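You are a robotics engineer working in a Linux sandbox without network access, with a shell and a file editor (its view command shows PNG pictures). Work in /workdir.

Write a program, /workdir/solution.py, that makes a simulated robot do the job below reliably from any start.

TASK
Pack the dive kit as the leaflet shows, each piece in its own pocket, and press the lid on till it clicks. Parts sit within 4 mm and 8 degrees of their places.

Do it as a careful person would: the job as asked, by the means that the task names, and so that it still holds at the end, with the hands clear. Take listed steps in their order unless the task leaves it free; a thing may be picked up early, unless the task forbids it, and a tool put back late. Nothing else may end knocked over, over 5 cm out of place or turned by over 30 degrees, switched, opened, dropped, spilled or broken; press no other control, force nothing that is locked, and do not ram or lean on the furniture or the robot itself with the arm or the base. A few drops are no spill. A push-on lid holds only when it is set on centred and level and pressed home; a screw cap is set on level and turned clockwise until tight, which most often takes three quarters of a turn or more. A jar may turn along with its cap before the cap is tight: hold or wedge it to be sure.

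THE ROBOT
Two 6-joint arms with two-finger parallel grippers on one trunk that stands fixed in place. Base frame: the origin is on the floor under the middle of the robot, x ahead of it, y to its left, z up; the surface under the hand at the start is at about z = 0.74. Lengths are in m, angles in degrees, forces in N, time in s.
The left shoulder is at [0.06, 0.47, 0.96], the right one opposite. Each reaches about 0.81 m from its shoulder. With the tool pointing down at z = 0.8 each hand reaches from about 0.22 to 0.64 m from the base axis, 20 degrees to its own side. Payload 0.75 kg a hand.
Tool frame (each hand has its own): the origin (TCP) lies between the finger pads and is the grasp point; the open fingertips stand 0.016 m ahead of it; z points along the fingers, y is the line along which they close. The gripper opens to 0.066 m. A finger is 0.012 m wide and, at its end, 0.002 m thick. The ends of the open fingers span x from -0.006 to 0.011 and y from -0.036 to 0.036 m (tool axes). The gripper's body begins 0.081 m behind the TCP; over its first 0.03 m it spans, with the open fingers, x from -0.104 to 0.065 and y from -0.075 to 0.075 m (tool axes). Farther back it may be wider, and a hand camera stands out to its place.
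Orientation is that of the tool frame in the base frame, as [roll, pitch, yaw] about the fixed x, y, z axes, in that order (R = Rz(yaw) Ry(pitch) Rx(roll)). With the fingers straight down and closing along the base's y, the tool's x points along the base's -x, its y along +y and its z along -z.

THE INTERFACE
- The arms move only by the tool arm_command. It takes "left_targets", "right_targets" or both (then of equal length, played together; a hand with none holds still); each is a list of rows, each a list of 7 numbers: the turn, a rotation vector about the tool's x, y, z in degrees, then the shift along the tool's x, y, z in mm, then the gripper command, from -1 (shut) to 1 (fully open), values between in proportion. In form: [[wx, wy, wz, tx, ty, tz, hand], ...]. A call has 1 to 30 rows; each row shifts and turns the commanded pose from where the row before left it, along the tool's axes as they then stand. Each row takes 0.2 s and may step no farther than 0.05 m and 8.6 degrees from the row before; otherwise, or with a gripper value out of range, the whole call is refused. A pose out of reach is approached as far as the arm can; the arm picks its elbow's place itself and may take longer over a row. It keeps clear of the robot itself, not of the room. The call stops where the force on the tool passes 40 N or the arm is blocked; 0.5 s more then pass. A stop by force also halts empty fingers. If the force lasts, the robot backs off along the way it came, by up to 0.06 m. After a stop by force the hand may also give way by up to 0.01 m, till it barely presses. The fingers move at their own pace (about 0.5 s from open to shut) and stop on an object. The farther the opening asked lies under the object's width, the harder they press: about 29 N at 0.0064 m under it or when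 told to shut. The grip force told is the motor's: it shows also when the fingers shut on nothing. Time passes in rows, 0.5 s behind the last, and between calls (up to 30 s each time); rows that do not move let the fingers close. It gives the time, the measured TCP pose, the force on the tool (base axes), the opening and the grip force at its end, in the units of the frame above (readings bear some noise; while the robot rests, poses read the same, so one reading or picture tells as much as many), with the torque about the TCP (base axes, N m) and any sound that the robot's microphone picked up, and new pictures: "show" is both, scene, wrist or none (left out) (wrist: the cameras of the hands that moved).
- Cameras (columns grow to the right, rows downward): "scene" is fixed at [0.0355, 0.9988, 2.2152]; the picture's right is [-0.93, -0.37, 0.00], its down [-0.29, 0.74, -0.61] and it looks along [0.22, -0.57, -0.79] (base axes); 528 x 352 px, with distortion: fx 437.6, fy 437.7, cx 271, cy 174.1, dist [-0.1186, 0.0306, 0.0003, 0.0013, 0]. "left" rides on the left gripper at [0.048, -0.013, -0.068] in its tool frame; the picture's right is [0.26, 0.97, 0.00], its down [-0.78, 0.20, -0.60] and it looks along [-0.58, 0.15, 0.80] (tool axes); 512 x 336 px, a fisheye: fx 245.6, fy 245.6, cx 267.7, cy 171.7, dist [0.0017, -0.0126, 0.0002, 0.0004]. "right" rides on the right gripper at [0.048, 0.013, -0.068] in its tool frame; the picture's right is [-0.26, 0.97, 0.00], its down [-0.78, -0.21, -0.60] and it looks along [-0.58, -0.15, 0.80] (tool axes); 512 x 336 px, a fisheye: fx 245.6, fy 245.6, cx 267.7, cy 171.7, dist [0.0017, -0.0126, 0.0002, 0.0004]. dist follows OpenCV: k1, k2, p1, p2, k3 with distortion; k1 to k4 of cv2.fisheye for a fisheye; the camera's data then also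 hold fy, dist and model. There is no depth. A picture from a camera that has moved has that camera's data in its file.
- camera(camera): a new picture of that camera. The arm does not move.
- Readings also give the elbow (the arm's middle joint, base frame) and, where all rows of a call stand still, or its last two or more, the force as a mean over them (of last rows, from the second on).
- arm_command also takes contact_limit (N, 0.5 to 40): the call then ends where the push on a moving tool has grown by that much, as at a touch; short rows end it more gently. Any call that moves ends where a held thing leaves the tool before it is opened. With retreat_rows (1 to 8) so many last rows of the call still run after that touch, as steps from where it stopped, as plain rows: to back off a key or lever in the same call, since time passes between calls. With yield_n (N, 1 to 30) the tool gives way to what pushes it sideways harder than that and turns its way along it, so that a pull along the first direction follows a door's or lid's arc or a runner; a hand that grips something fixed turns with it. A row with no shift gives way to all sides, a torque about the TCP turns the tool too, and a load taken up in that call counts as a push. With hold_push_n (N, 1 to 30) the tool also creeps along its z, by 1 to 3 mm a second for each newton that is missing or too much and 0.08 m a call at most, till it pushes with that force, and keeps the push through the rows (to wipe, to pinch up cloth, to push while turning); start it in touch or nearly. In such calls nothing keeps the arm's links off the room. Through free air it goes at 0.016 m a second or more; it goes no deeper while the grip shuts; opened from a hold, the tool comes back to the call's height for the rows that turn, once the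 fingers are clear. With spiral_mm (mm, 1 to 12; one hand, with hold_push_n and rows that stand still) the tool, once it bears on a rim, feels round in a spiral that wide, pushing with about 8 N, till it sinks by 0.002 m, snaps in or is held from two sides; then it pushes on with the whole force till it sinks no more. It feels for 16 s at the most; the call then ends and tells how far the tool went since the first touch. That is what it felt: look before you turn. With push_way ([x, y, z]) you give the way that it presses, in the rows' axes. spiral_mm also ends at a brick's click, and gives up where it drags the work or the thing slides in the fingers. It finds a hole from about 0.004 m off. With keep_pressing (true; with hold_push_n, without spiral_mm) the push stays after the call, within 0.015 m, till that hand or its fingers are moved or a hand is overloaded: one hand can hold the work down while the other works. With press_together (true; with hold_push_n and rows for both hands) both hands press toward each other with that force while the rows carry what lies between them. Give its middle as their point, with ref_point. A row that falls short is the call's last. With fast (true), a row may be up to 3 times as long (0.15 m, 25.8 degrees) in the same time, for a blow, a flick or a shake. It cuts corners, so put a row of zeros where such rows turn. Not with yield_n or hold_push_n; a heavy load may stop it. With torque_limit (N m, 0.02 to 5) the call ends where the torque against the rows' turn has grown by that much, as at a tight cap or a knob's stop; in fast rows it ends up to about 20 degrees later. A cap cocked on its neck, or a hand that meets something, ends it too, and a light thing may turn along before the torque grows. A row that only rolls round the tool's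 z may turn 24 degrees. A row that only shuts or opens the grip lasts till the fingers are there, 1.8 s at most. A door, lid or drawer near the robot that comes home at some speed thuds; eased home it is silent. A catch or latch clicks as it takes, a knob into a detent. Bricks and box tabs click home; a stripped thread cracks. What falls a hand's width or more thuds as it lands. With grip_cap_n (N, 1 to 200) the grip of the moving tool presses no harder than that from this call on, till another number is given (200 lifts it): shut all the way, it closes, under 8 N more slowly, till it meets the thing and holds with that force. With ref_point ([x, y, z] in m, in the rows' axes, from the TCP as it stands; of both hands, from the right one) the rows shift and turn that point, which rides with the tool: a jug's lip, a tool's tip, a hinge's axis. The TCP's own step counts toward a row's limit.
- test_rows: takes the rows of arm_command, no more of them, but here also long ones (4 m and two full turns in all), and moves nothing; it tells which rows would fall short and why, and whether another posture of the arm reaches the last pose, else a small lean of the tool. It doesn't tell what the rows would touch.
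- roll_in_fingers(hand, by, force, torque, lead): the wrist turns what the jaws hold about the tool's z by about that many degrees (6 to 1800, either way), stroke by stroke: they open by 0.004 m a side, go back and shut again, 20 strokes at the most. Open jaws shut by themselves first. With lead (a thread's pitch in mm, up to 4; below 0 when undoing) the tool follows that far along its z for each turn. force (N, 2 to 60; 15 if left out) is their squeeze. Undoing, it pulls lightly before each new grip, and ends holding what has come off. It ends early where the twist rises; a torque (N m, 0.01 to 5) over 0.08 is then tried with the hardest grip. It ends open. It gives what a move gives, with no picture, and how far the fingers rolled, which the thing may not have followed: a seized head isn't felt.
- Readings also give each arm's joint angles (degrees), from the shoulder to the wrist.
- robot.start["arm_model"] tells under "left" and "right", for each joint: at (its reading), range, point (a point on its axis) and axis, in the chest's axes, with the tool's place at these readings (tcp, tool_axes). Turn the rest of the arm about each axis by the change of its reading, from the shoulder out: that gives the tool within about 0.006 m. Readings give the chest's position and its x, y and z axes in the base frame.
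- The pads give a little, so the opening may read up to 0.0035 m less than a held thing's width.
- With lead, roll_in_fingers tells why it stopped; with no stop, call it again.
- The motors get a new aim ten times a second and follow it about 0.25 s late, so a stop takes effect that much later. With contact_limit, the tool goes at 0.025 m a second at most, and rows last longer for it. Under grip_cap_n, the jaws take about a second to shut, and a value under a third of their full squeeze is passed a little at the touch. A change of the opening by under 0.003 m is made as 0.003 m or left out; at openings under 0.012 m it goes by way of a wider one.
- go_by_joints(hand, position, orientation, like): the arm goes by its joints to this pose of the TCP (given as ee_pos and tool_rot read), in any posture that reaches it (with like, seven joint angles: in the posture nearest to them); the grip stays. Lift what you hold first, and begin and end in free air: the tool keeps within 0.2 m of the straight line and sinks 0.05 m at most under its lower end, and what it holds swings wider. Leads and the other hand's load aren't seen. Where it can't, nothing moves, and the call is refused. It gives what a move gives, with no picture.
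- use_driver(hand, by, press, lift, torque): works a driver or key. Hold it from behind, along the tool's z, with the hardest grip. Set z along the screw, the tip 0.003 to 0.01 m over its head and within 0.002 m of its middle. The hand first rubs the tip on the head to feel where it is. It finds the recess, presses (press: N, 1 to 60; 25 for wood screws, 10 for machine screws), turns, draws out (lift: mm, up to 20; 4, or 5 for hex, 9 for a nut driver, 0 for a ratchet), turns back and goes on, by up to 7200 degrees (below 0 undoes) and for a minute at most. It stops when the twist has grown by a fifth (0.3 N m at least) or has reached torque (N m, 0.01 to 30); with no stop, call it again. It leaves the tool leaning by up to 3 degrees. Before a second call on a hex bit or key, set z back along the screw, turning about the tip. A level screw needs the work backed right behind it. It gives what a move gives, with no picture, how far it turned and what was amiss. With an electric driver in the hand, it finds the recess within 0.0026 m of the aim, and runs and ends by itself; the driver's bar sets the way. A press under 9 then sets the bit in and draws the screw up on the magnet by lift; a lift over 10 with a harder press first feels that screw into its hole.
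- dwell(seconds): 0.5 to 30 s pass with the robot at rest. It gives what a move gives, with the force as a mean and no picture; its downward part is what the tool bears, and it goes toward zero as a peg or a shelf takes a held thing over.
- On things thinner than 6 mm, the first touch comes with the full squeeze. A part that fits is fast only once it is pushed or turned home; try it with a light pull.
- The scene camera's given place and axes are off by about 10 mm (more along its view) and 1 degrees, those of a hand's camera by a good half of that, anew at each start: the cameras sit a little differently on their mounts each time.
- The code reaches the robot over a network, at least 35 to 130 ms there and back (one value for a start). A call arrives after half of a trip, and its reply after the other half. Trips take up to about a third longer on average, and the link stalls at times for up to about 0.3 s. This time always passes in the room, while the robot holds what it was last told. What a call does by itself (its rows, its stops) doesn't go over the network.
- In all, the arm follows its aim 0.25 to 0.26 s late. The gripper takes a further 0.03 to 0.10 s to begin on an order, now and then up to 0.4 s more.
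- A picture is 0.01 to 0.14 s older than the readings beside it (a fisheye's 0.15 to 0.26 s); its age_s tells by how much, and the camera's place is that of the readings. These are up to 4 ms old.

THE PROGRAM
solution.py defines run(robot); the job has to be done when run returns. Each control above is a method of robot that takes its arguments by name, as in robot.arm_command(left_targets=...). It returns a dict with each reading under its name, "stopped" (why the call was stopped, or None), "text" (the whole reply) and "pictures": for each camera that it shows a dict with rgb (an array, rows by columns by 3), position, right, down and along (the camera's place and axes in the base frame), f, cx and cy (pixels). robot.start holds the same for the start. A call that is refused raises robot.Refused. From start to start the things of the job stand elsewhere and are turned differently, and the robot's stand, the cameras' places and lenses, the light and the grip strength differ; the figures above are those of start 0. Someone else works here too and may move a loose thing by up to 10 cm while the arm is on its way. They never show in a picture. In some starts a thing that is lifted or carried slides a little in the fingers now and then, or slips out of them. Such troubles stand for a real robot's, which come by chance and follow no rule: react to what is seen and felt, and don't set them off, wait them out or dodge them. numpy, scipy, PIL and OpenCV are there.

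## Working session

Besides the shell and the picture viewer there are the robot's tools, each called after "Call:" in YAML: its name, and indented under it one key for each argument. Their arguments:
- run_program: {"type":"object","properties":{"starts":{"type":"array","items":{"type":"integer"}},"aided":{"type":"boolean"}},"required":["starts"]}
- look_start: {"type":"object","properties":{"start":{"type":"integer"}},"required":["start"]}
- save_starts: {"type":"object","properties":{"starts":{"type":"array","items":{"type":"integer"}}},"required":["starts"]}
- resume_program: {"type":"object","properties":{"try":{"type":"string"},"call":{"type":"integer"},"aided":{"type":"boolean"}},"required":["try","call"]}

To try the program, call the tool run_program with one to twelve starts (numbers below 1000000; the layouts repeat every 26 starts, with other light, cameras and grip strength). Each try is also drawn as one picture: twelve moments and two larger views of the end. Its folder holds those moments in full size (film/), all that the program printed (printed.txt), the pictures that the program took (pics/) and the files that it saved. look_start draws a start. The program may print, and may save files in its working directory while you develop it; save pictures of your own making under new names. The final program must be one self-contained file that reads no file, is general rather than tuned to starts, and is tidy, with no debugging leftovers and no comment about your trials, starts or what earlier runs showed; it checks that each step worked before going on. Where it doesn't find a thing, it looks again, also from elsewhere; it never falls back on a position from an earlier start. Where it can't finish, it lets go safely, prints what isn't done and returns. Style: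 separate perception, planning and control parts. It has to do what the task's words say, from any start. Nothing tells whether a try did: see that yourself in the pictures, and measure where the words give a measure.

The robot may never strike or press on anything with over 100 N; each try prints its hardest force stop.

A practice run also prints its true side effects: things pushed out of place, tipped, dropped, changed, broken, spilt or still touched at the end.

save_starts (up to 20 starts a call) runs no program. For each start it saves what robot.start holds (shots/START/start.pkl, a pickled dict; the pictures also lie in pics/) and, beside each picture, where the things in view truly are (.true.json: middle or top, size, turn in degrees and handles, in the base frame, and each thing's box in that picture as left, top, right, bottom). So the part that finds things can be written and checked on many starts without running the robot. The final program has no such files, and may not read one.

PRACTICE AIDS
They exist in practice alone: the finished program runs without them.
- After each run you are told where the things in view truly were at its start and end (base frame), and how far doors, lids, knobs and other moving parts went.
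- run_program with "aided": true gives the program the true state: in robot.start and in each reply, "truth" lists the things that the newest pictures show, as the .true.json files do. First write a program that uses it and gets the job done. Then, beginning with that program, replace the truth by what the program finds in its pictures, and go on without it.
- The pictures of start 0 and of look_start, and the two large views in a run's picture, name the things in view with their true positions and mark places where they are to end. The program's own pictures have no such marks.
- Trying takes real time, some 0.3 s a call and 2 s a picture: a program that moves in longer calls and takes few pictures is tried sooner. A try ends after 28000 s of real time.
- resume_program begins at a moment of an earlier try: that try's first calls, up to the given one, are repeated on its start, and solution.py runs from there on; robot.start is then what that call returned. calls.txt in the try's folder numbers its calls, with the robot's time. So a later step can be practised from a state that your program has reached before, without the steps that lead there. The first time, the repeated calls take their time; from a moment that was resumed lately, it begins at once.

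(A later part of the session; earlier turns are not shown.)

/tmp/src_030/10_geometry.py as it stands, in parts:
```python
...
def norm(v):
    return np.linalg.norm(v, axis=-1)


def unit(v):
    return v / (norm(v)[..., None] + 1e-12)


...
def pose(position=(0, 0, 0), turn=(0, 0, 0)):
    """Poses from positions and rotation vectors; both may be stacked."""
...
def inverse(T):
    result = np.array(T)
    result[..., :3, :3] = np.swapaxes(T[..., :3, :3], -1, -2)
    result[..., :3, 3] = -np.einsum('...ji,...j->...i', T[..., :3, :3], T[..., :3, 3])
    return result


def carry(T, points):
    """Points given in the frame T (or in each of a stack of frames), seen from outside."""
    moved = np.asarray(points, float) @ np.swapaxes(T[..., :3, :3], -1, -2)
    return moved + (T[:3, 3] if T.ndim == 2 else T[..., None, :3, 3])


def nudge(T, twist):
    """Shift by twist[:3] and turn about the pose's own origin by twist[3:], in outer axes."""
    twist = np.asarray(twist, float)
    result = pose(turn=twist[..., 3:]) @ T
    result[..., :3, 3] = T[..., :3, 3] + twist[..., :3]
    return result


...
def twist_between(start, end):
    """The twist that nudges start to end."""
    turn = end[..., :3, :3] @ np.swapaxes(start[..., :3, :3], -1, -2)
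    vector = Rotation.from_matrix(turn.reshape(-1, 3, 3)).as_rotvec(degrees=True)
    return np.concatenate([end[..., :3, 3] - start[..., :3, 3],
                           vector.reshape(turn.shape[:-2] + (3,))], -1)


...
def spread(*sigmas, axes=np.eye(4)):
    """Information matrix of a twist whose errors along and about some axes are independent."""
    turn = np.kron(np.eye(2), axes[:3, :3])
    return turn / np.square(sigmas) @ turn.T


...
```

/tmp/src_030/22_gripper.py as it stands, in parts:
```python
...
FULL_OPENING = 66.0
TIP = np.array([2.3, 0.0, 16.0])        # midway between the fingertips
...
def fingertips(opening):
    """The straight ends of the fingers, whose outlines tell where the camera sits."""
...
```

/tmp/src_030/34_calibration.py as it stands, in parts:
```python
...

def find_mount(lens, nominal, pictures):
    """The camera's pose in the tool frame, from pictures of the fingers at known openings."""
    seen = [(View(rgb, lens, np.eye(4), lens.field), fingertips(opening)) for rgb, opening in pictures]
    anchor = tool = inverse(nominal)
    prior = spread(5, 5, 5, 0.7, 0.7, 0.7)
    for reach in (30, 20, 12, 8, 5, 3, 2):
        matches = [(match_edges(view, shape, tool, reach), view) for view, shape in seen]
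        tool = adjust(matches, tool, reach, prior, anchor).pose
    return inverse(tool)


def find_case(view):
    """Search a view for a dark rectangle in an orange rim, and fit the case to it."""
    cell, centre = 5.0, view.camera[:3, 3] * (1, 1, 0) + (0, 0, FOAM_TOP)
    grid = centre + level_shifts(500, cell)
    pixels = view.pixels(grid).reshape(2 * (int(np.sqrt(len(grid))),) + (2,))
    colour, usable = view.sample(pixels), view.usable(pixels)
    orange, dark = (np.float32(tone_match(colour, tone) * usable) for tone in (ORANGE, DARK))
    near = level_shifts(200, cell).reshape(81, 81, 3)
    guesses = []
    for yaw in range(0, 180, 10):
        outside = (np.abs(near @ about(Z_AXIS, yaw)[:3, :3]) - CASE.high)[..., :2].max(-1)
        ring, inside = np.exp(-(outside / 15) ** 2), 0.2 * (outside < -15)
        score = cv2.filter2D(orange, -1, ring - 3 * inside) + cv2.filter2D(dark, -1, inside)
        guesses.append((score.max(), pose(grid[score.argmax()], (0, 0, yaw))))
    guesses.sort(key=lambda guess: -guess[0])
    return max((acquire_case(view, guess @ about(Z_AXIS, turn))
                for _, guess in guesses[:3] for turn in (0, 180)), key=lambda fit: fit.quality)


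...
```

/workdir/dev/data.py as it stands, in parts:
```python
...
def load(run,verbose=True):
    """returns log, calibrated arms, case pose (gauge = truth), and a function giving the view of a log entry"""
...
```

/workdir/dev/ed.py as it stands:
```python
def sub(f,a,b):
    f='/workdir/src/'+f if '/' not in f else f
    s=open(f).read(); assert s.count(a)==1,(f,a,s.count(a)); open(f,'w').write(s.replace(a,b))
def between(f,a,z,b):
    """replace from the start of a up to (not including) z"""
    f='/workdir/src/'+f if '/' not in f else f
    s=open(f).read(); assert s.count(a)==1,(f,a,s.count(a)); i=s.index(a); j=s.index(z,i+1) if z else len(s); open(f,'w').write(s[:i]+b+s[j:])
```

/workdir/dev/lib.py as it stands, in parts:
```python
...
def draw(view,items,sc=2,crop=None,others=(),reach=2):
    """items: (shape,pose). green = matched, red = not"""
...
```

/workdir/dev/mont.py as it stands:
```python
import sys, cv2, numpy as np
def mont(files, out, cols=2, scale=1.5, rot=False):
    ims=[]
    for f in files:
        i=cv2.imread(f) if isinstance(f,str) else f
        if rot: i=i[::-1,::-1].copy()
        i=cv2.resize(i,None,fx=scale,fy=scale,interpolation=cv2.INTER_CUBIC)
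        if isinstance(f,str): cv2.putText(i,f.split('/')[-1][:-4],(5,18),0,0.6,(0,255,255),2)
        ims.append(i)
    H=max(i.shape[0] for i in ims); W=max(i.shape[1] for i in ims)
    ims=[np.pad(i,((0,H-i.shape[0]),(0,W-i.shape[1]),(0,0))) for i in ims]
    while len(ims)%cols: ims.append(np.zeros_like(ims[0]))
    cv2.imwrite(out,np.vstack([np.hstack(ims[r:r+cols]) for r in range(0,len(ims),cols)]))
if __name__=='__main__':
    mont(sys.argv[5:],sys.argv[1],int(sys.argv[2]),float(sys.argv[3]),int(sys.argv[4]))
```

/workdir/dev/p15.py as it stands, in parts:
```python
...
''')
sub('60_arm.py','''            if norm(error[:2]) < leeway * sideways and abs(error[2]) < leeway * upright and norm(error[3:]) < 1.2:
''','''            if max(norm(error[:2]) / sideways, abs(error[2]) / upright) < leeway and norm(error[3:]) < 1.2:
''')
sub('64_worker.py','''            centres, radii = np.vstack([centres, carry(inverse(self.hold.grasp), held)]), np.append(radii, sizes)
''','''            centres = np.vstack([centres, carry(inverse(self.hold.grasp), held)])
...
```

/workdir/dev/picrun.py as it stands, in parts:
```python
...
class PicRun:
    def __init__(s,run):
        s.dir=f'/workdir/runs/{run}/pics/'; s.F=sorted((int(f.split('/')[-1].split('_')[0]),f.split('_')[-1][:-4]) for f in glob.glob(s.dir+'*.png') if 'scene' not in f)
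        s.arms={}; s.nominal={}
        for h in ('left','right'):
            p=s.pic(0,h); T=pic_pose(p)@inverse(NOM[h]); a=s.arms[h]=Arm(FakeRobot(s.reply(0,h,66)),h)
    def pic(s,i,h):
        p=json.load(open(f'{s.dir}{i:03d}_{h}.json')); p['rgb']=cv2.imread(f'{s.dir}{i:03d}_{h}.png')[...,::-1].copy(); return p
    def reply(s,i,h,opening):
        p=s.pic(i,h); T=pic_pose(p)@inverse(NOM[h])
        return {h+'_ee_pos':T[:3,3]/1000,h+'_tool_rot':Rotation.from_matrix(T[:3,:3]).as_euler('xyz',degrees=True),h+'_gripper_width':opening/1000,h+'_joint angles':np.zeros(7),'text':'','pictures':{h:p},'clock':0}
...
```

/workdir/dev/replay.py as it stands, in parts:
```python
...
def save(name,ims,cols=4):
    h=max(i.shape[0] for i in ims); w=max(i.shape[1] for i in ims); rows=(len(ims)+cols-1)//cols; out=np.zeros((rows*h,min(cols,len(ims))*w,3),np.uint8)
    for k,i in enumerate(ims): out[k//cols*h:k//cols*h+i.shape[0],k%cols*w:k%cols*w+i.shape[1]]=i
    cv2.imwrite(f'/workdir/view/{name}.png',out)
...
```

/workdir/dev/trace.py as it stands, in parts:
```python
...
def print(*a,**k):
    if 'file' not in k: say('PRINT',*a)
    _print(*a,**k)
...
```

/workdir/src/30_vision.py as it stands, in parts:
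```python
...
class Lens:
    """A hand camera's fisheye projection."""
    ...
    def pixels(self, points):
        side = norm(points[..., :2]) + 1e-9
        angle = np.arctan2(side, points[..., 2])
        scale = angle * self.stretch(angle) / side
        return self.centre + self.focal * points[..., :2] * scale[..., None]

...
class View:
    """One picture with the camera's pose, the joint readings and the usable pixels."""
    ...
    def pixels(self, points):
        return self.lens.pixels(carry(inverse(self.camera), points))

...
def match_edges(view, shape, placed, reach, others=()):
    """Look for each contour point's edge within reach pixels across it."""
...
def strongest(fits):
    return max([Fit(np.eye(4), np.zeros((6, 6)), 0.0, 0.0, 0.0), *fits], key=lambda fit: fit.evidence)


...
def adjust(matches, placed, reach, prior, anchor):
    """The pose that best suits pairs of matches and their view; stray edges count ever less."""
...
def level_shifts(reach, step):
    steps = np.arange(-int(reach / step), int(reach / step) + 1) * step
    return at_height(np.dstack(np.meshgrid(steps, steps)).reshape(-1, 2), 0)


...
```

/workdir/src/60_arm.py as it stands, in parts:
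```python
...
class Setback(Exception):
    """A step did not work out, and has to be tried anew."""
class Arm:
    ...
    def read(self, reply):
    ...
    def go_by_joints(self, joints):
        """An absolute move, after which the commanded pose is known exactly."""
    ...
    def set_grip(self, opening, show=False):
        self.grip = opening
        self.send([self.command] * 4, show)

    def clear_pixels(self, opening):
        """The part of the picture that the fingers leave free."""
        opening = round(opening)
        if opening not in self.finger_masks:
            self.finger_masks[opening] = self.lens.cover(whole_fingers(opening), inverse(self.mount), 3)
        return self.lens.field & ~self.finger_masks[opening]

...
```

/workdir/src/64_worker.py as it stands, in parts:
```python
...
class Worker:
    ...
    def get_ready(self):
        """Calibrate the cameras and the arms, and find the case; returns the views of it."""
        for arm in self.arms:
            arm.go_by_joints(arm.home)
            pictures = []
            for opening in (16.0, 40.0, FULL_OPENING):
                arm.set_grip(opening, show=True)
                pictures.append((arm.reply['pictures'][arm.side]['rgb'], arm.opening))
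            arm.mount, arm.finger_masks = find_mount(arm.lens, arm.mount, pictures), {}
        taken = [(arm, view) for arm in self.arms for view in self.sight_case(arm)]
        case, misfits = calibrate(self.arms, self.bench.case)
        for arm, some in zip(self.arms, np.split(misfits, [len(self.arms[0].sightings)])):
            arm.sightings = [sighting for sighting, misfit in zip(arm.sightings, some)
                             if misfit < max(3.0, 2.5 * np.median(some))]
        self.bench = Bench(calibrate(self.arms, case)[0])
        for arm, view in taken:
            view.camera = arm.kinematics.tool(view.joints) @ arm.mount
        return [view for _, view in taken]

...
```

```bash
cd /workdir/dev; cat lib.py | head -60; cat replay.py; cat > x28.py <<'EOF'
from picrun import *
R=PicRun('030_start116'); ims=[]
for h,I in (('left',(2,3,5)),('right',(7,8,10))):
    a=R.arms[h]; nom=a.mount
    P=[(R.pic(i,h)['rgb'],o) for i,o in zip(I,(16,40,66))]
    m=find_mount(a.lens,nom,P); print(h,twist_between(nom,m),[R.pic(i,h).get('age_s') for i in I])
    for rgb,o in P:
        v=View(rgb,a.lens,np.eye(4),a.lens.field); v.rgb=rgb
        ims.append(draw(v,[(fingertips(o),inverse(nom))],1.0))
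save('c21',ims,3)
EOF
python x28.py
```

```text
"""dev helper: exec all src modules into this namespace"""
import glob, pickle, sys, os, time
for _f in sorted(glob.glob('/workdir/src/*.py')):
    exec(compile(open(_f).read(), _f, 'exec'), globals())
np.set_printoptions(suppress=True, precision=2, linewidth=170)
sys.path.insert(0,'/workdir/dev')
from mont import mont
def read_pose(r,h):
    T=pose(np.array(r[h+'_ee_pos'])*1000); T[:3,:3]=Rotation.from_euler('xyz',r[h+'_tool_rot'],degrees=True).as_matrix(); return T
def pic_pose(p):
    T=pose(np.array(p['position'])*1000); T[:3,:3]=Rotation.from_matrix(np.array([p['right'],p['down'],p['along']]).T).as_matrix(); return T
NOM={'right':pose((47.8,12.7,-68.3)),'left':pose((47.8,-12.7,-68.3))}
NOM['right'][:3,:3]=Rotation.from_matrix([[-.2563,-.7758,-.5766],[.9666,-.2057,-.1528],[0,-.5965,.8026]]).as_matrix()
NOM['left'][:3,:3]=Rotation.from_matrix([[.2559,-.7757,-.5769],[.9667,.2055,.1525],[0,-.5967,.8024]]).as_matrix()
def bgr(view): return np.clip(view.colour[...,::-1]*165,0,255).astype(np.uint8).copy()
def visible_contour(view, shape, placed, others=()):
    contour = shape.contour(carry(inverse(placed), view.camera[:3, 3]),placed[2,:3]); points = carry(placed, contour.point)
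    return contour[view.usable(view.pixels(points)) & ~hidden(view, points, others)]
def draw(view,items,sc=2,crop=None,others=(),reach=2):
    """items: (shape,pose). green = matched, red = not"""
    im=bgr(view); im[~view.clear]=im[~view.clear]*0.7+[30,0,30]
    im=cv2.resize(im,None,fx=sc,fy=sc,interpolation=cv2.INTER_CUBIC); U=[]
    for sh,P in items:
        c=visible_contour(view,sh,P,others); m=match_edges(view,sh,P,reach,others); r=m.residuals(view,P)[0]
        good={tuple(p.round(3)) for p,e,w in zip(m.point,r,m.weight) if abs(e)<1 and w>0.15}
        for p,u,ce in zip(c.point,view.pixels(carry(P,c.point)),c.certain):
            U.append(u); cv2.circle(im,tuple((((u+0.5)*sc-0.5)*8).round().astype(int)),6,((0,255,0) if ce else (255,255,0)) if tuple(p.round(3)) in good else ((0,0,255) if ce else (255,0,255)),-1,cv2.LINE_AA,3)
    if crop:
        cc=(np.min(U,0)+np.max(U,0))/2 if U else np.array([256,168]); im=cv2.getRectSubPix(im,(int(crop*sc),int(crop*sc)),tuple((cc*sc).round().astype(float)))
    return im
def shape_residual(view,shape,P,rays,others=()):
    """signed px distance of measured rays (camera frame; with tangent sign) from the nearest model contour"""
    c=shape.contour(carry(inverse(P),view.camera[:3,3])); S=inverse(view.camera)@P
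    d=unit(carry(S,c.point)); o=c.outward@S[:3,:3].T
    k=(rays[0]@d.T-2e-4*(1-np.abs(rays[1]@o.T))).argmax(1)
    return dot(rays[0]-d[k],o[k])*view.lens.focal[0]
def measured_rays(view,shape,P,reach,others=(),minw=0.15):
    m=match_edges(view,shape,P,reach,others); d=unit(carry(inverse(view.camera)@P,m.point)); k=m.weight>minw
    return (unit(d-m.plane*dot(d,m.plane)[:,None])[k],m.plane[k],m.weight[k])
"""offline access to a traced run"""
from data import *
KN={k.name:k for k in KIT+[LID]}
def kind_of(name): return ([k for n,k in KN.items() if n in name]+[None])[0]
class Run:
    def __init__(s,run):
        s.log,s.marks=pickle.load(open(glob.glob(f'/workdir/runs/{run}*/log.pkl')[0],'rb')); st=s.log[0]['reply']
        s.arms={h:Arm(FakeRobot(st),h) for h in ('left','right')}; m=s.marks[0]; s.gauge=m['gauge']; s.frame=m['frame']
        for h,a in s.arms.items():
            d=m['arms'][h]; a.mount=d['mount']; a.kinematics.offsets,a.kinematics.stand,a.kinematics.flange=d['offsets'],d['stand'],d['flange']
    def mark(s,call): return [m for m in s.marks if m['call']<=call][-1]
    def bench(s,call=None,m=None):
        m=m or s.mark(call); b=Bench(m['frame']); b.case=m['case']; b.leaflet=(LEAFLET if m['leaflet'][0] else LEAFLET_ROOM,m['leaflet'][1])
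        b.parts=[Part(KN[n],P.copy(),pk,q) for n,P,pk,q in m['parts']]; return b
    def view(s,i):
        r=s.log[i]['reply']; h=[h for h in r['pictures'] if h!='scene'][0]; a=s.arms[h]; a.read(r); v=a.view(); v.call=i; v.arm=a; v.tool=a.tool; return v
    def pics(s,tag='',lo=1,hi=10**9): return [i for i,l in enumerate(s.log) if lo<=i<=hi and l['reply'] and l['reply'].get('pictures') and tag in l['tag']]
    def views(s,tag='',lo=1,hi=10**9): return [s.view(i) for i in s.pics(tag,lo,hi)]
    def truth(s,call=10**9):
        T={}
        for l in s.log[:call+1]:
            for t in (l['reply'] or {}).get('truth',[]): T[t['name']]=t
        return T
    def things(s,call=10**9):
        T=[]
        for l in s.log[:call+1]:
            for t in (l['reply'] or {}).get('truth',[]):
                if kind_of(t['name']): T=[u for u in T if u['name']!=t['name'] or norm(np.subtract(u['centre'],t['centre']))>0.008]+[t]
        return T
    def place(s,t): return carry(inverse(s.gauge),np.array(t['centre'])*1000)
    def tpose(s,t): return inverse(s.gauge)@tpose(t)
    def loc(s,p): return carry(inverse(s.frame),p).round(0).astype(int)
def save(name,ims,cols=4):
    h=max(i.shape[0] for i in ims); w=max(i.shape[1] for i in ims); rows=(len(ims)+cols-1)//cols; out=np.zeros((rows*h,min(cols,len(ims))*w,3),np.uint8)
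    for k,i in enumerate(ims): out[k//cols*h:k//cols*h+i.shape[0],k%cols*w:k%cols*w+i.shape[1]]=i
    cv2.imwrite(f'/workdir/view/{name}.png',out)
def commands(R):
    """per call: side, commanded joints of each row, measured joints at the end"""
    cmd={h:None for h in R.arms}; out={}
    for i,l in enumerate(R.log):
        r=l['reply']
        if not r or i==0: continue
        if l['name']=='go_by_joints':
            h=l['kw']['hand']; T=pose(np.array(l['kw']['position'])*1000); T[:3,:3]=Rotation.from_euler('xyz',l['kw']['orientation'],degrees=True).as_matrix(); Ts=[T]
        elif l['name']=='arm_command':
            h='left' if 'left_targets' in l['kw'] else 'right'; T=cmd[h]; Ts=[]
            for row in l['kw'][h+'_targets']: T=T@pose(row[3:6],row[:3]); Ts.append(T)
        else: continue
        a=R.arms[h]; a.read(r); cmd[h]=a.reading if r['stopped'] else T
        out[i]=(h,a.kinematics.ideal_joints(np.array(Ts)),a.joints.copy())
    return out
def hand_cases(R):
    """(call, kind, view, tool, grasp, truth) for each in-hand fit"""
    out=[]
    for m in R.marks:
        if m['label']=='hand':
            i=R.pics(hi=m['call'])[-1]; v=R.view(i); k=KN[m['parts'][m['hold'][0]][0]]
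            tool=v.arm.tool; P=tool@inverse(m['hold'][1]); T=[t for t in R.log[i]['reply'].get('truth',[]) if kind_of(t['name']) is k]
            out.append((m['call'],k,v,tool,m['hold'][1],min(T,key=lambda t:norm(R.place(t)-P[:3,3])) if T else None))
    return out
left [-4.09  5.74 29.55  1.91 -2.11  3.04] [0.191, 0.195, 0.2]
right [-6.52 -0.07  7.19 -0.42 -0.43  0.38] [0.161, 0.184, 0.155]
```

View /workdir/view/c21.png

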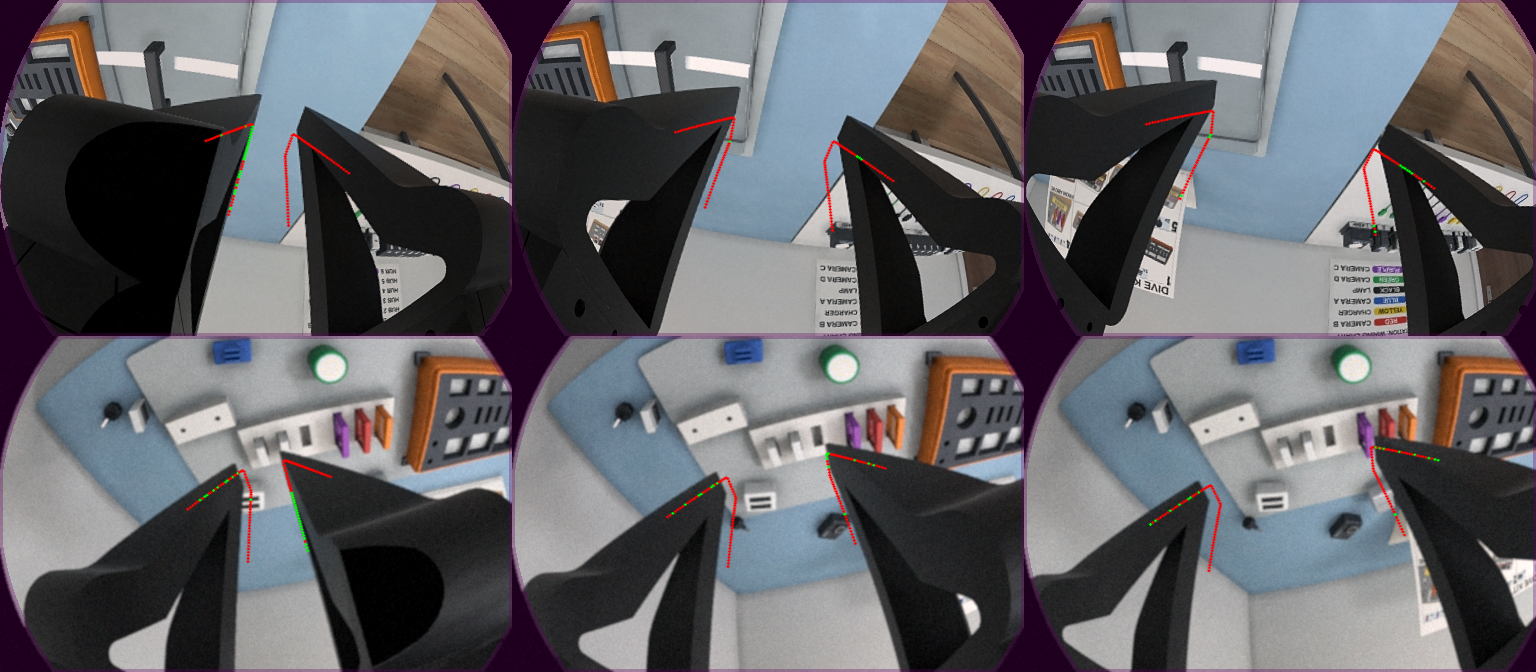

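```bash
cd /workdir/dev; cat > x29.py <<'EOF'
from picrun import *
import pickle
seen={}; data=[]
for d in sorted(glob.glob('/workdir/runs/0*_start*'))[::-1]:
    st=d.split('start')[-1]
    if st in seen or not os.path.exists(d+'/pics/010_right.png') or not os.path.exists(d+'/pics/002_left.png') or not os.path.exists(d+'/pics/005_left.png') or not os.path.exists(d+'/pics/007_right.png'): continue
    seen[st]=d
    R=PicRun(d.split('/')[-1])
    for h,I in (('left',(2,3,5)),('right',(7,8,10))):
        a=R.arms[h]; nom=a.mount
        P=[(R.pic(i,h)['rgb'],o) for i,o in zip(I,(16,40,66))]
        m=find_mount(a.lens,nom,P)
        S=[(View(rgb,a.lens,np.eye(4),a.lens.field),fingertips(o)) for rgb,o in P]
        f=adjust([(match_edges(v,s,inverse(m),2),v) for v,s in S],inverse(m),2,spread(5,5,5,.7,.7,.7),inverse(nom))
        px=a.lens.pixels(carry(inverse(m),TIP))-a.lens.pixels(carry(inverse(nom),TIP))
        print(d.split('/')[-1],h[0],twist_between(nom,m).round(1),'q%.2f'%f.quality,px.round())
        data.append((d,h,R.pic(0,h),nom,P,m,f.quality))
pickle.dump(data,open('/tmp/mounts.pkl','wb'))
EOF
python x29.py; ls /workdir/shots | wc -l
```

```text
030_start116 l [-4.1  5.7 29.6  1.9 -2.1  3. ] q0.26 [ 1. 28.]
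030_start116 r [-6.5 -0.1  7.2 -0.4 -0.4  0.4] q0.89 [-6. -7.]
030_start114 l [-5.4  3.8  4.7  0.1 -1.3 -0.5] q0.96 [ -5. -14.]
030_start114 r [  1.1  -0.8 -11.8  -0.3  -0.8  -0.3] q0.92 [ -0. -15.]
030_start112 l [ 4.1  2.4  5.5  0.8 -0.2 -0. ] q0.95 [-6. 15.]
030_start112 r [ 2.5  2.9 -2.9 -0.2 -0.5 -0.2] q0.95 [-7.  2.]
030_start110 l [-7.9  6.7 11.  -0.1 -0.2 -0. ] q0.85 [-13.  -9.]
26Traceback (most recent call last):
  File "/workdir/dev/x29.py", line 11, in <module>
    P=[(R.pic(i,h)['rgb'],o) for i,o in zip(I,(16,40,66))]
        ~~~~~^^^^^
  File "/workdir/dev/picrun.py", line 11, in pic
    p=json.load(open(f'{s.dir}{i:03d}_{h}.json')); p['rgb']=cv2.imread(f'{s.dir}{i:03d}_{h}.png')[...,::-1].copy(); return p
                ~~~~^^^^^^^^^^^^^^^^^^^^^^^^^^^^
FileNotFoundError: [Errno 2] No such file or directory: '/workdir/runs/030_start110/pics/008_right.json'
```

```bash
cd /workdir/dev; python - <<'EOF'
s=open('x29.py').read()
s=s.replace(""" or not os.path.exists(d+'/pics/010_right.png') or not os.path.exists(d+'/pics/002_left.png') or not os.path.exists(d+'/pics/005_left.png') or not os.path.exists(d+'/pics/007_right.png')""",""" or int(d.split('/')[-1][:3])<14""")
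s=s.replace("""    for h,I in (('left',(2,3,5)),('right',(7,8,10))):
""","""    for h in ('left','right'):
        I=[i for i,g in R.F if g==h and i>0][:3]
        if len(I)<3 or I[-1]>12: continue
""")
open('x29.py','w').write(s)
EOF
python x29.py 2>&1 | cut -c1-90 | paste - - 
```

```text
030_start116 l [-4.1  5.7 29.6  1.9 -2.1  3. ] q0.26 [ 1. 28.]	030_start116 r [-6.5 -0.1  7.2 -0.4 -0.4  0.4] q0.89 [-6. -7.]
030_start114 l [-5.4  3.8  4.7  0.1 -1.3 -0.5] q0.96 [ -5. -14.]	030_start114 r [  1.1  -0.8 -11.8  -0.3  -0.8  -0.3] q0.92 [ -0. -15.]
030_start112 l [ 4.1  2.4  5.5  0.8 -0.2 -0. ] q0.95 [-6. 15.]	030_start112 r [ 2.5  2.9 -2.9 -0.2 -0.5 -0.2] q0.95 [-7.  2.]
030_start110 l [-7.9  6.7 11.  -0.1 -0.2 -0. ] q0.85 [-13.  -9.]	030_start110 r [-1.7  0.4  2.1 -0.8 -0.8  0.3] q0.86 [-5. -3.]
030_start108 l [-2.   1.9  8.6  0.9 -0.4 -0.5] q0.87 [-1.  5.]	030_start108 r [ 3.4 -0.8 -3.7 -0.7 -0.4  0.1] q0.89 [1. 1.]
030_start104 l [ 5.8 -3.8 -1.7  0.5  0.1  0.2] q0.94 [ 7. 13.]	030_start104 r [-1.5  1.3  1.8 -0.4 -0.4 -0.4] q0.91 [-7. -1.]
029_start40 l [-1.1 -0.6 -5.5  0.3  0.   0.4] q0.89 [ 4. -8.]	029_start40 r [ 5.   1.2  1.8 -0.1 -0.1 -0.3] q0.93 [-1. 13.]
029_start38 l [ 4.8  1.5 -6.2  0.7 -0.2 -0.1] q0.99 [-4.  1.]	029_start38 r [-7.3 -3.5 -0.2 -0.  -0.5  0.6] q0.98 [  4. -21.]
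029_start36 l [  0.1  -1.5 -11.2   0.2   0.4   0.6] q0.95 [  5. -10.]	029_start36 r [ 2.7  0.9 -4.2 -0.2  0.2 -0.2] q0.96 [-1.  2.]
029_start33 l [-4.5  3.9 -5.   0.1 -0.5 -0.6] q0.91 [ -7. -20.]	029_start33 r [ 0.1  1.1  0.6 -0.4 -0.1  0.9] q0.97 [-2.  2.]
029_start30 l [ 1.4 -0.7  2.6  0.7 -0.2  0.2] q0.82 [4. 7.]	029_start30 r [-9.3  6.1  5.2 -0.8 -1.   0. ] q0.91 [-27. -14.]
029_start28 l [-6.8  5.9 10.7  0.2  0.6  0.5] q0.84 [-10.  -2.]	029_start28 r [-0.8  2.1 -3.4 -0.4 -0.6  0.2] q0.81 [-7. -7.]
028_start7 l [-2.   6.1  7.  -0.3 -0.7  0.1] q0.94 [-15.  -2.]	028_start7 r [-6.8  7.1 -0.4 -0.  -0.4  0.5] q0.89 [-22. -13.]
028_start5 l [-3.5  4.8  3.3  0.1  0.   0. ] q0.89 [-10.  -6.]	028_start5 r [ 4.1 -4.1  0.5  0.5 -0.5 -0.6] q0.89 [13.  4.]
028_start3 l [-6.1 -1.2  7.4  0.  -0.5  0.3] q0.94 [ 9. -6.]	028_start3 r [-3.6 -0.8  0.2  0.2 -0.8 -0.4] q0.92 [ -1. -12.]
028_start15 l [-2.6 -0.8  1.7  0.8 -0.  -0.2] q0.91 [ 6. -2.]	028_start15 r [ 0.2  5.8  4.  -0.6  0.1  0.3] q0.89 [-16.  10.]
028_start13 l [ 0.2  1.2 -0.5  0.3 -0.2 -0.1] q0.98 [-2. -1.]	028_start13 r [-3.7 -1.1  0.7  0.1 -1.  -0.2] q0.87 [ -0. -12.]
028_start1 l [ 6.1 -3.7 -5.4  0.3 -0.5 -0.2] q0.97 [6. 6.]	028_start1 r [-4.5 -4.4  1.3  0.3 -0.5 -0.3] q0.91 [  8. -13.]
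026_start6 l [ 2.7  2.8 -3.5  0.7 -0.2 -0.2] q0.98 [-6. -0.]	026_start6 r [ 0.2 -4.3 -1.   0.2  0.   0.1] q0.98 [12. -3.]
025_start25 l [ 2.7  0.3 -0.6 -0.1 -0.7 -0.1] q0.91 [-3.  2.]	025_start25 r [-4.5 -3.7  6.  -0.4 -0.1 -0.1] q0.97 [ 5. -5.]
025_start24 l [-6.1 -1.9  3.2  0.2 -0.1 -0.2] q0.95 [10. -9.]	025_start24 r [-0.9  0.8 -0.3 -0.7 -0.1  0.1] q0.92 [-5. -2.]
025_start23 l [ 1.3 -0.7 -1.3  0.5 -0.3 -0.2] q0.92 [2. 1.]	025_start23 r [-5.1  5.6 -7.4 -0.2 -0.7  0. ] q0.94 [-18. -19.]
025_start22 l [-7.5  0.2  8.9  0.1 -0.3 -0.4] q0.95 [ 5. -7.]	025_start22 r [-6.1 -5.4  4.  -0.2 -0.4 -0.7] q0.92 [  7. -13.]
025_start21 l [-9.1  5.2  1.7 -0.6 -0.4 -0.2] q0.97 [ -9. -24.]	025_start21 r [ 7.3 -1.9 -9.9 -0.7 -0.6  0.4] q0.93 [6. 0.]
025_start20 l [-4.4  0.6  9.   0.3 -0.6  0.6] q0.94 [ 5. -0.]	025_start20 r [-0.7  0.6  0.7 -0.3 -0.5  0.5] q0.97 [-3. -2.]
025_start19 l [-8.2 -3.6  1.7  0.1 -0.9 -0.2] q0.91 [ 16. -18.]	025_start19 r [-9.  -4.9  8.5 -0.3 -0.2 -0.2] q0.91 [  5. -14.]
025_start18 l [-5.3 -0.4  4.   0.2 -0.2  0.1] q0.94 [ 6. -7.]	025_start18 r [-1.   2.6 -8.8 -0.7 -0.2  0.4] q0.96 [ -8. -11.]
025_start17 l [-1.9  1.7  6.9  0.3 -0.3 -0.3] q0.93 [-3.  3.]	025_start17 r [  4.7   5.5 -10.9  -0.8  -0.3   0.3] q0.93 [-12.  -1.]
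025_start16 l [ 2.   2.4  0.6 -0.2 -0.5  0.2] q0.91 [-7.  2.]	025_start16 r [ 0.5  0.4  4.  -0.6  0.2 -0.3] q0.93 [-3.  8.]
024_start9 l [-0.2 -2.8 -0.9  0.1 -0.1 -0. ] q0.94 [ 7. -0.]	024_start9 r [-1.6 -3.1  6.1 -0.2  0.2  0.5] q0.92 [7. 3.]
024_start14 l [-9.1  4.8  8.8  0.3 -0.3  0.3] q0.97 [ -5. -14.]	024_start14 r [-1.1 -2.3  1.9  0.  -0.3  0.3] q0.94 [ 5. -2.]
024_start12 l [ 9.5  2.6 -8.3  0.1 -0.1  0.2] q0.90 [-11.   7.]	024_start12 r [ 1.5 -3.   2.6 -0.4  0.2 -0.4] q0.89 [7. 6.]
024_start10 l [-2.   1.8 -4.8  0.3 -1.   0.1] q0.93 [ -1. -15.]	024_start10 r [ 1.7 -0.1 -4.  -0.6 -0.4 -0.3] q0.95 [-2. -2.]
023_start8 l [-6.8 -3.4  5.6  0.4 -0.4  0.2] q0.89 [16. -7.]	023_start8 r [-0.2 -3.2  0.7 -0.7  0.  -0.1] q0.93 [ 5. -1.]
023_start4 l [ 4.7  2.4  0.5  0.2 -0.1 -0.3] q0.95 [-9.  9.]	023_start4 r [ 4.1  2.2 -1.8 -0.8 -0.3 -0.1] q0.92 [-6.  7.]
023_start2 l [ 3.8  1.  -5.3 -0.1 -0.3 -0.1] q0.98 [-5. -1.]	023_start2 r [-1.8  3.2  0.6 -0.9 -0.3  0.3] q0.92 [-12.  -1.]
023_start0 l [ 2.  -0.3 -6.2 -0.  -0.3  0.3] q0.98 [ 0. -4.]	023_start0 r [-1.   1.4 -5.4 -0.7 -0.4 -0. ] q0.96 [-7. -9.]
020_start65 l [-7.5 -1.3  0.6  0.5 -0.1  0.3] q0.94 [ 11. -15.]	020_start65 r [-7.4 -0.7  2.3 -0.6 -0.4  0.1] q0.89 [ -6. -15.]
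020_start61 l [ 6.2  2.5 -1.8 -0.  -0.5 -0.2] q0.98 [-10.   7.]	020_start61 r [-13.1   0.8  10.1  -0.1  -1.1   0.5] q0.92 [-13. -22.]
020_start58 l [-3.6  2.4 -0.4  0.6 -0.4  0.4] q0.98 [ -0. -11.]	020_start58 r [-5.1 -1.7  4.9  0.  -0.8  0.2] q0.94 [  1. -10.]
020_start52 l [ 2.   4.  -1.4  0.   0.2  0.1] q0.89 [-11.   1.]	020_start52 r [-1.1  4.1  4.  -0.3 -1.1 -0. ] q0.93 [-13.   1.]
019_start39 l [-1.   5.6  5.1  1.   0.  -0.5] q0.91 [-11.   2.]	019_start39 r [  4.7  -8.3 -13.1  -0.3  -0.   -0.2] q0.91 [20. -9.]
019_start35 l [ 0.8 -1.2 -4.9 -0.  -0.1 -0.1] q0.95 [ 2. -4.]	019_start35 r [-3.6 -8.8  2.6  0.5 -0.8 -0.1] q0.97 [ 21. -14.]
019_start32 l [-9.7  0.5  9.  -0.2 -0.5  0.2] q0.93 [  6. -14.]	019_start32 r [-1.4  0.8 -5.  -0.9 -0.3  0.5] q0.91 [-5. -8.]
019_start26 l [-5.2 -3.8  5.2  0.4 -0.6 -0.3] q0.90 [15. -4.]	019_start26 r [-6.7  5.3  7.5 -0.8 -0.4  0.1] q0.87 [-22.  -3.]
```

```bash
cd /workdir/dev; cat ed.py; cat > p16.py <<'EOF'
from ed import *
between('34_calibration.py','def find_mount(','def find_case(','''def fit_fingers(lens, nominal, pictures):
    """Fit the tool's pose in its camera's frame to pictures of the fingers at known openings."""
    seen = [(View(rgb, lens, np.eye(4), lens.field), fingertips(opening)) for rgb, opening in pictures]
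    anchor, prior = inverse(nominal), spread(5, 5, 5, 0.7, 0.7, 0.7)

    def refined(tool):
        for reach in (16, 12, 8, 5, 3, 2):
            matches = [(match_edges(view, shape, tool, reach), view) for view, shape in seen]
            fit = adjust(matches, tool, reach, prior, anchor)
            tool = fit.pose
        return fit

    rough = strongest(refined(pose(shift) @ anchor) for shift in level_shifts(14, 7))
    return refined(rough.pose)


''')
sub('64_worker.py','''            arm.go_by_joints(arm.home)
            pictures = []
            for opening in (16.0, 40.0, FULL_OPENING):
                arm.set_grip(opening, show=True)
                pictures.append((arm.reply['pictures'][arm.side]['rgb'], arm.opening))
            arm.mount, arm.finger_masks = find_mount(arm.lens, arm.mount, pictures), {}
''','''            arm.find_mount()
''')
sub('60_arm.py','''    def clear_pixels(self, opening):''','''    def find_mount(self):
        """Learn the camera's place on the hand from the fingers, against more backgrounds if need be."""
        fits = []
        for roll in (0, 40, -40):
            self.go_by_joints(self.home + roll * np.eye(6)[5])
            pictures = []
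            for opening in (16.0, 40.0, FULL_OPENING):
                self.set_grip(opening, show=True)
                pictures.append((self.reply['pictures'][self.side]['rgb'], self.opening))
            fits.append(fit_fingers(self.lens, self.mount, pictures))
            if fits[-1].quality > 0.7:
                break
        if strongest(fits).quality < 0.5:
            raise Setback(f'the {self.side} camera does not make out its fingers')
        self.mount, self.finger_masks = inverse(strongest(fits).pose), {}

    def clear_pixels(self, opening):''')
EOF
cp -r ../src /tmp/src_030b; python p16.py
cat > x30.py <<'EOF'
from picrun import *
D=pickle.load(open('/tmp/mounts.pkl','rb')); rng=np.random.default_rng(0); t0=time.time(); out=[]
for k,(d,h,p0,nom,P,m,q) in enumerate(D):
    L=Lens(p0); f=fit_fingers(L,nom,P); e=twist_between(m,inverse(f.pose))
    tip=L.pixels(carry(f.pose,TIP))-L.pixels(carry(inverse(m),TIP))
    if norm(e[:3])>0.5 or f.quality<q-0.03: print(d[-14:],h,'q %.2f -> %.2f'%(q,f.quality),e,twist_between(nom,inverse(f.pose)))
    # far-off nominal
    far=nudge(inverse(f.pose),np.append(unit(rng.normal(size=3))*19,rng.normal(size=3)*0.6)); g=fit_fingers(L,far,P)
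    out.append((norm(twist_between(f.pose,g.pose)[:3]),g.quality-f.quality,norm(L.pixels(carry(inverse(far),TIP))-L.pixels(carry(f.pose,TIP)))))
out=np.array(out); print(np.quantile(out,[0,.1,.5,.9,1],axis=0)); print((time.time()-t0)/len(D)/2,'s each')
EOF
python x30.py
```

```text
def sub(f,a,b):
    f='/workdir/src/'+f if '/' not in f else f
    s=open(f).read(); assert s.count(a)==1,(f,a,s.count(a)); open(f,'w').write(s.replace(a,b))
def between(f,a,z,b):
    """replace from the start of a up to (not including) z"""
    f='/workdir/src/'+f if '/' not in f else f
    s=open(f).read(); assert s.count(a)==1,(f,a,s.count(a)); i=s.index(a); j=s.index(z,i+1) if z else len(s); open(f,'w').write(s[:i]+b+s[j:])
s/030_start116 left q 0.26 -> 0.93 [ -7.22  -6.04 -27.2   -1.84   0.91  -3.09] [-11.31  -0.3    2.35   0.03  -1.2   -0.03]
[[ 0.01 -0.01  2.84]
 [ 0.01 -0.   17.75]
 [ 0.04 -0.   41.48]
 [ 0.1   0.01 51.48]
 [ 0.2   0.01 56.48]]
1.310583816634284 s each
```

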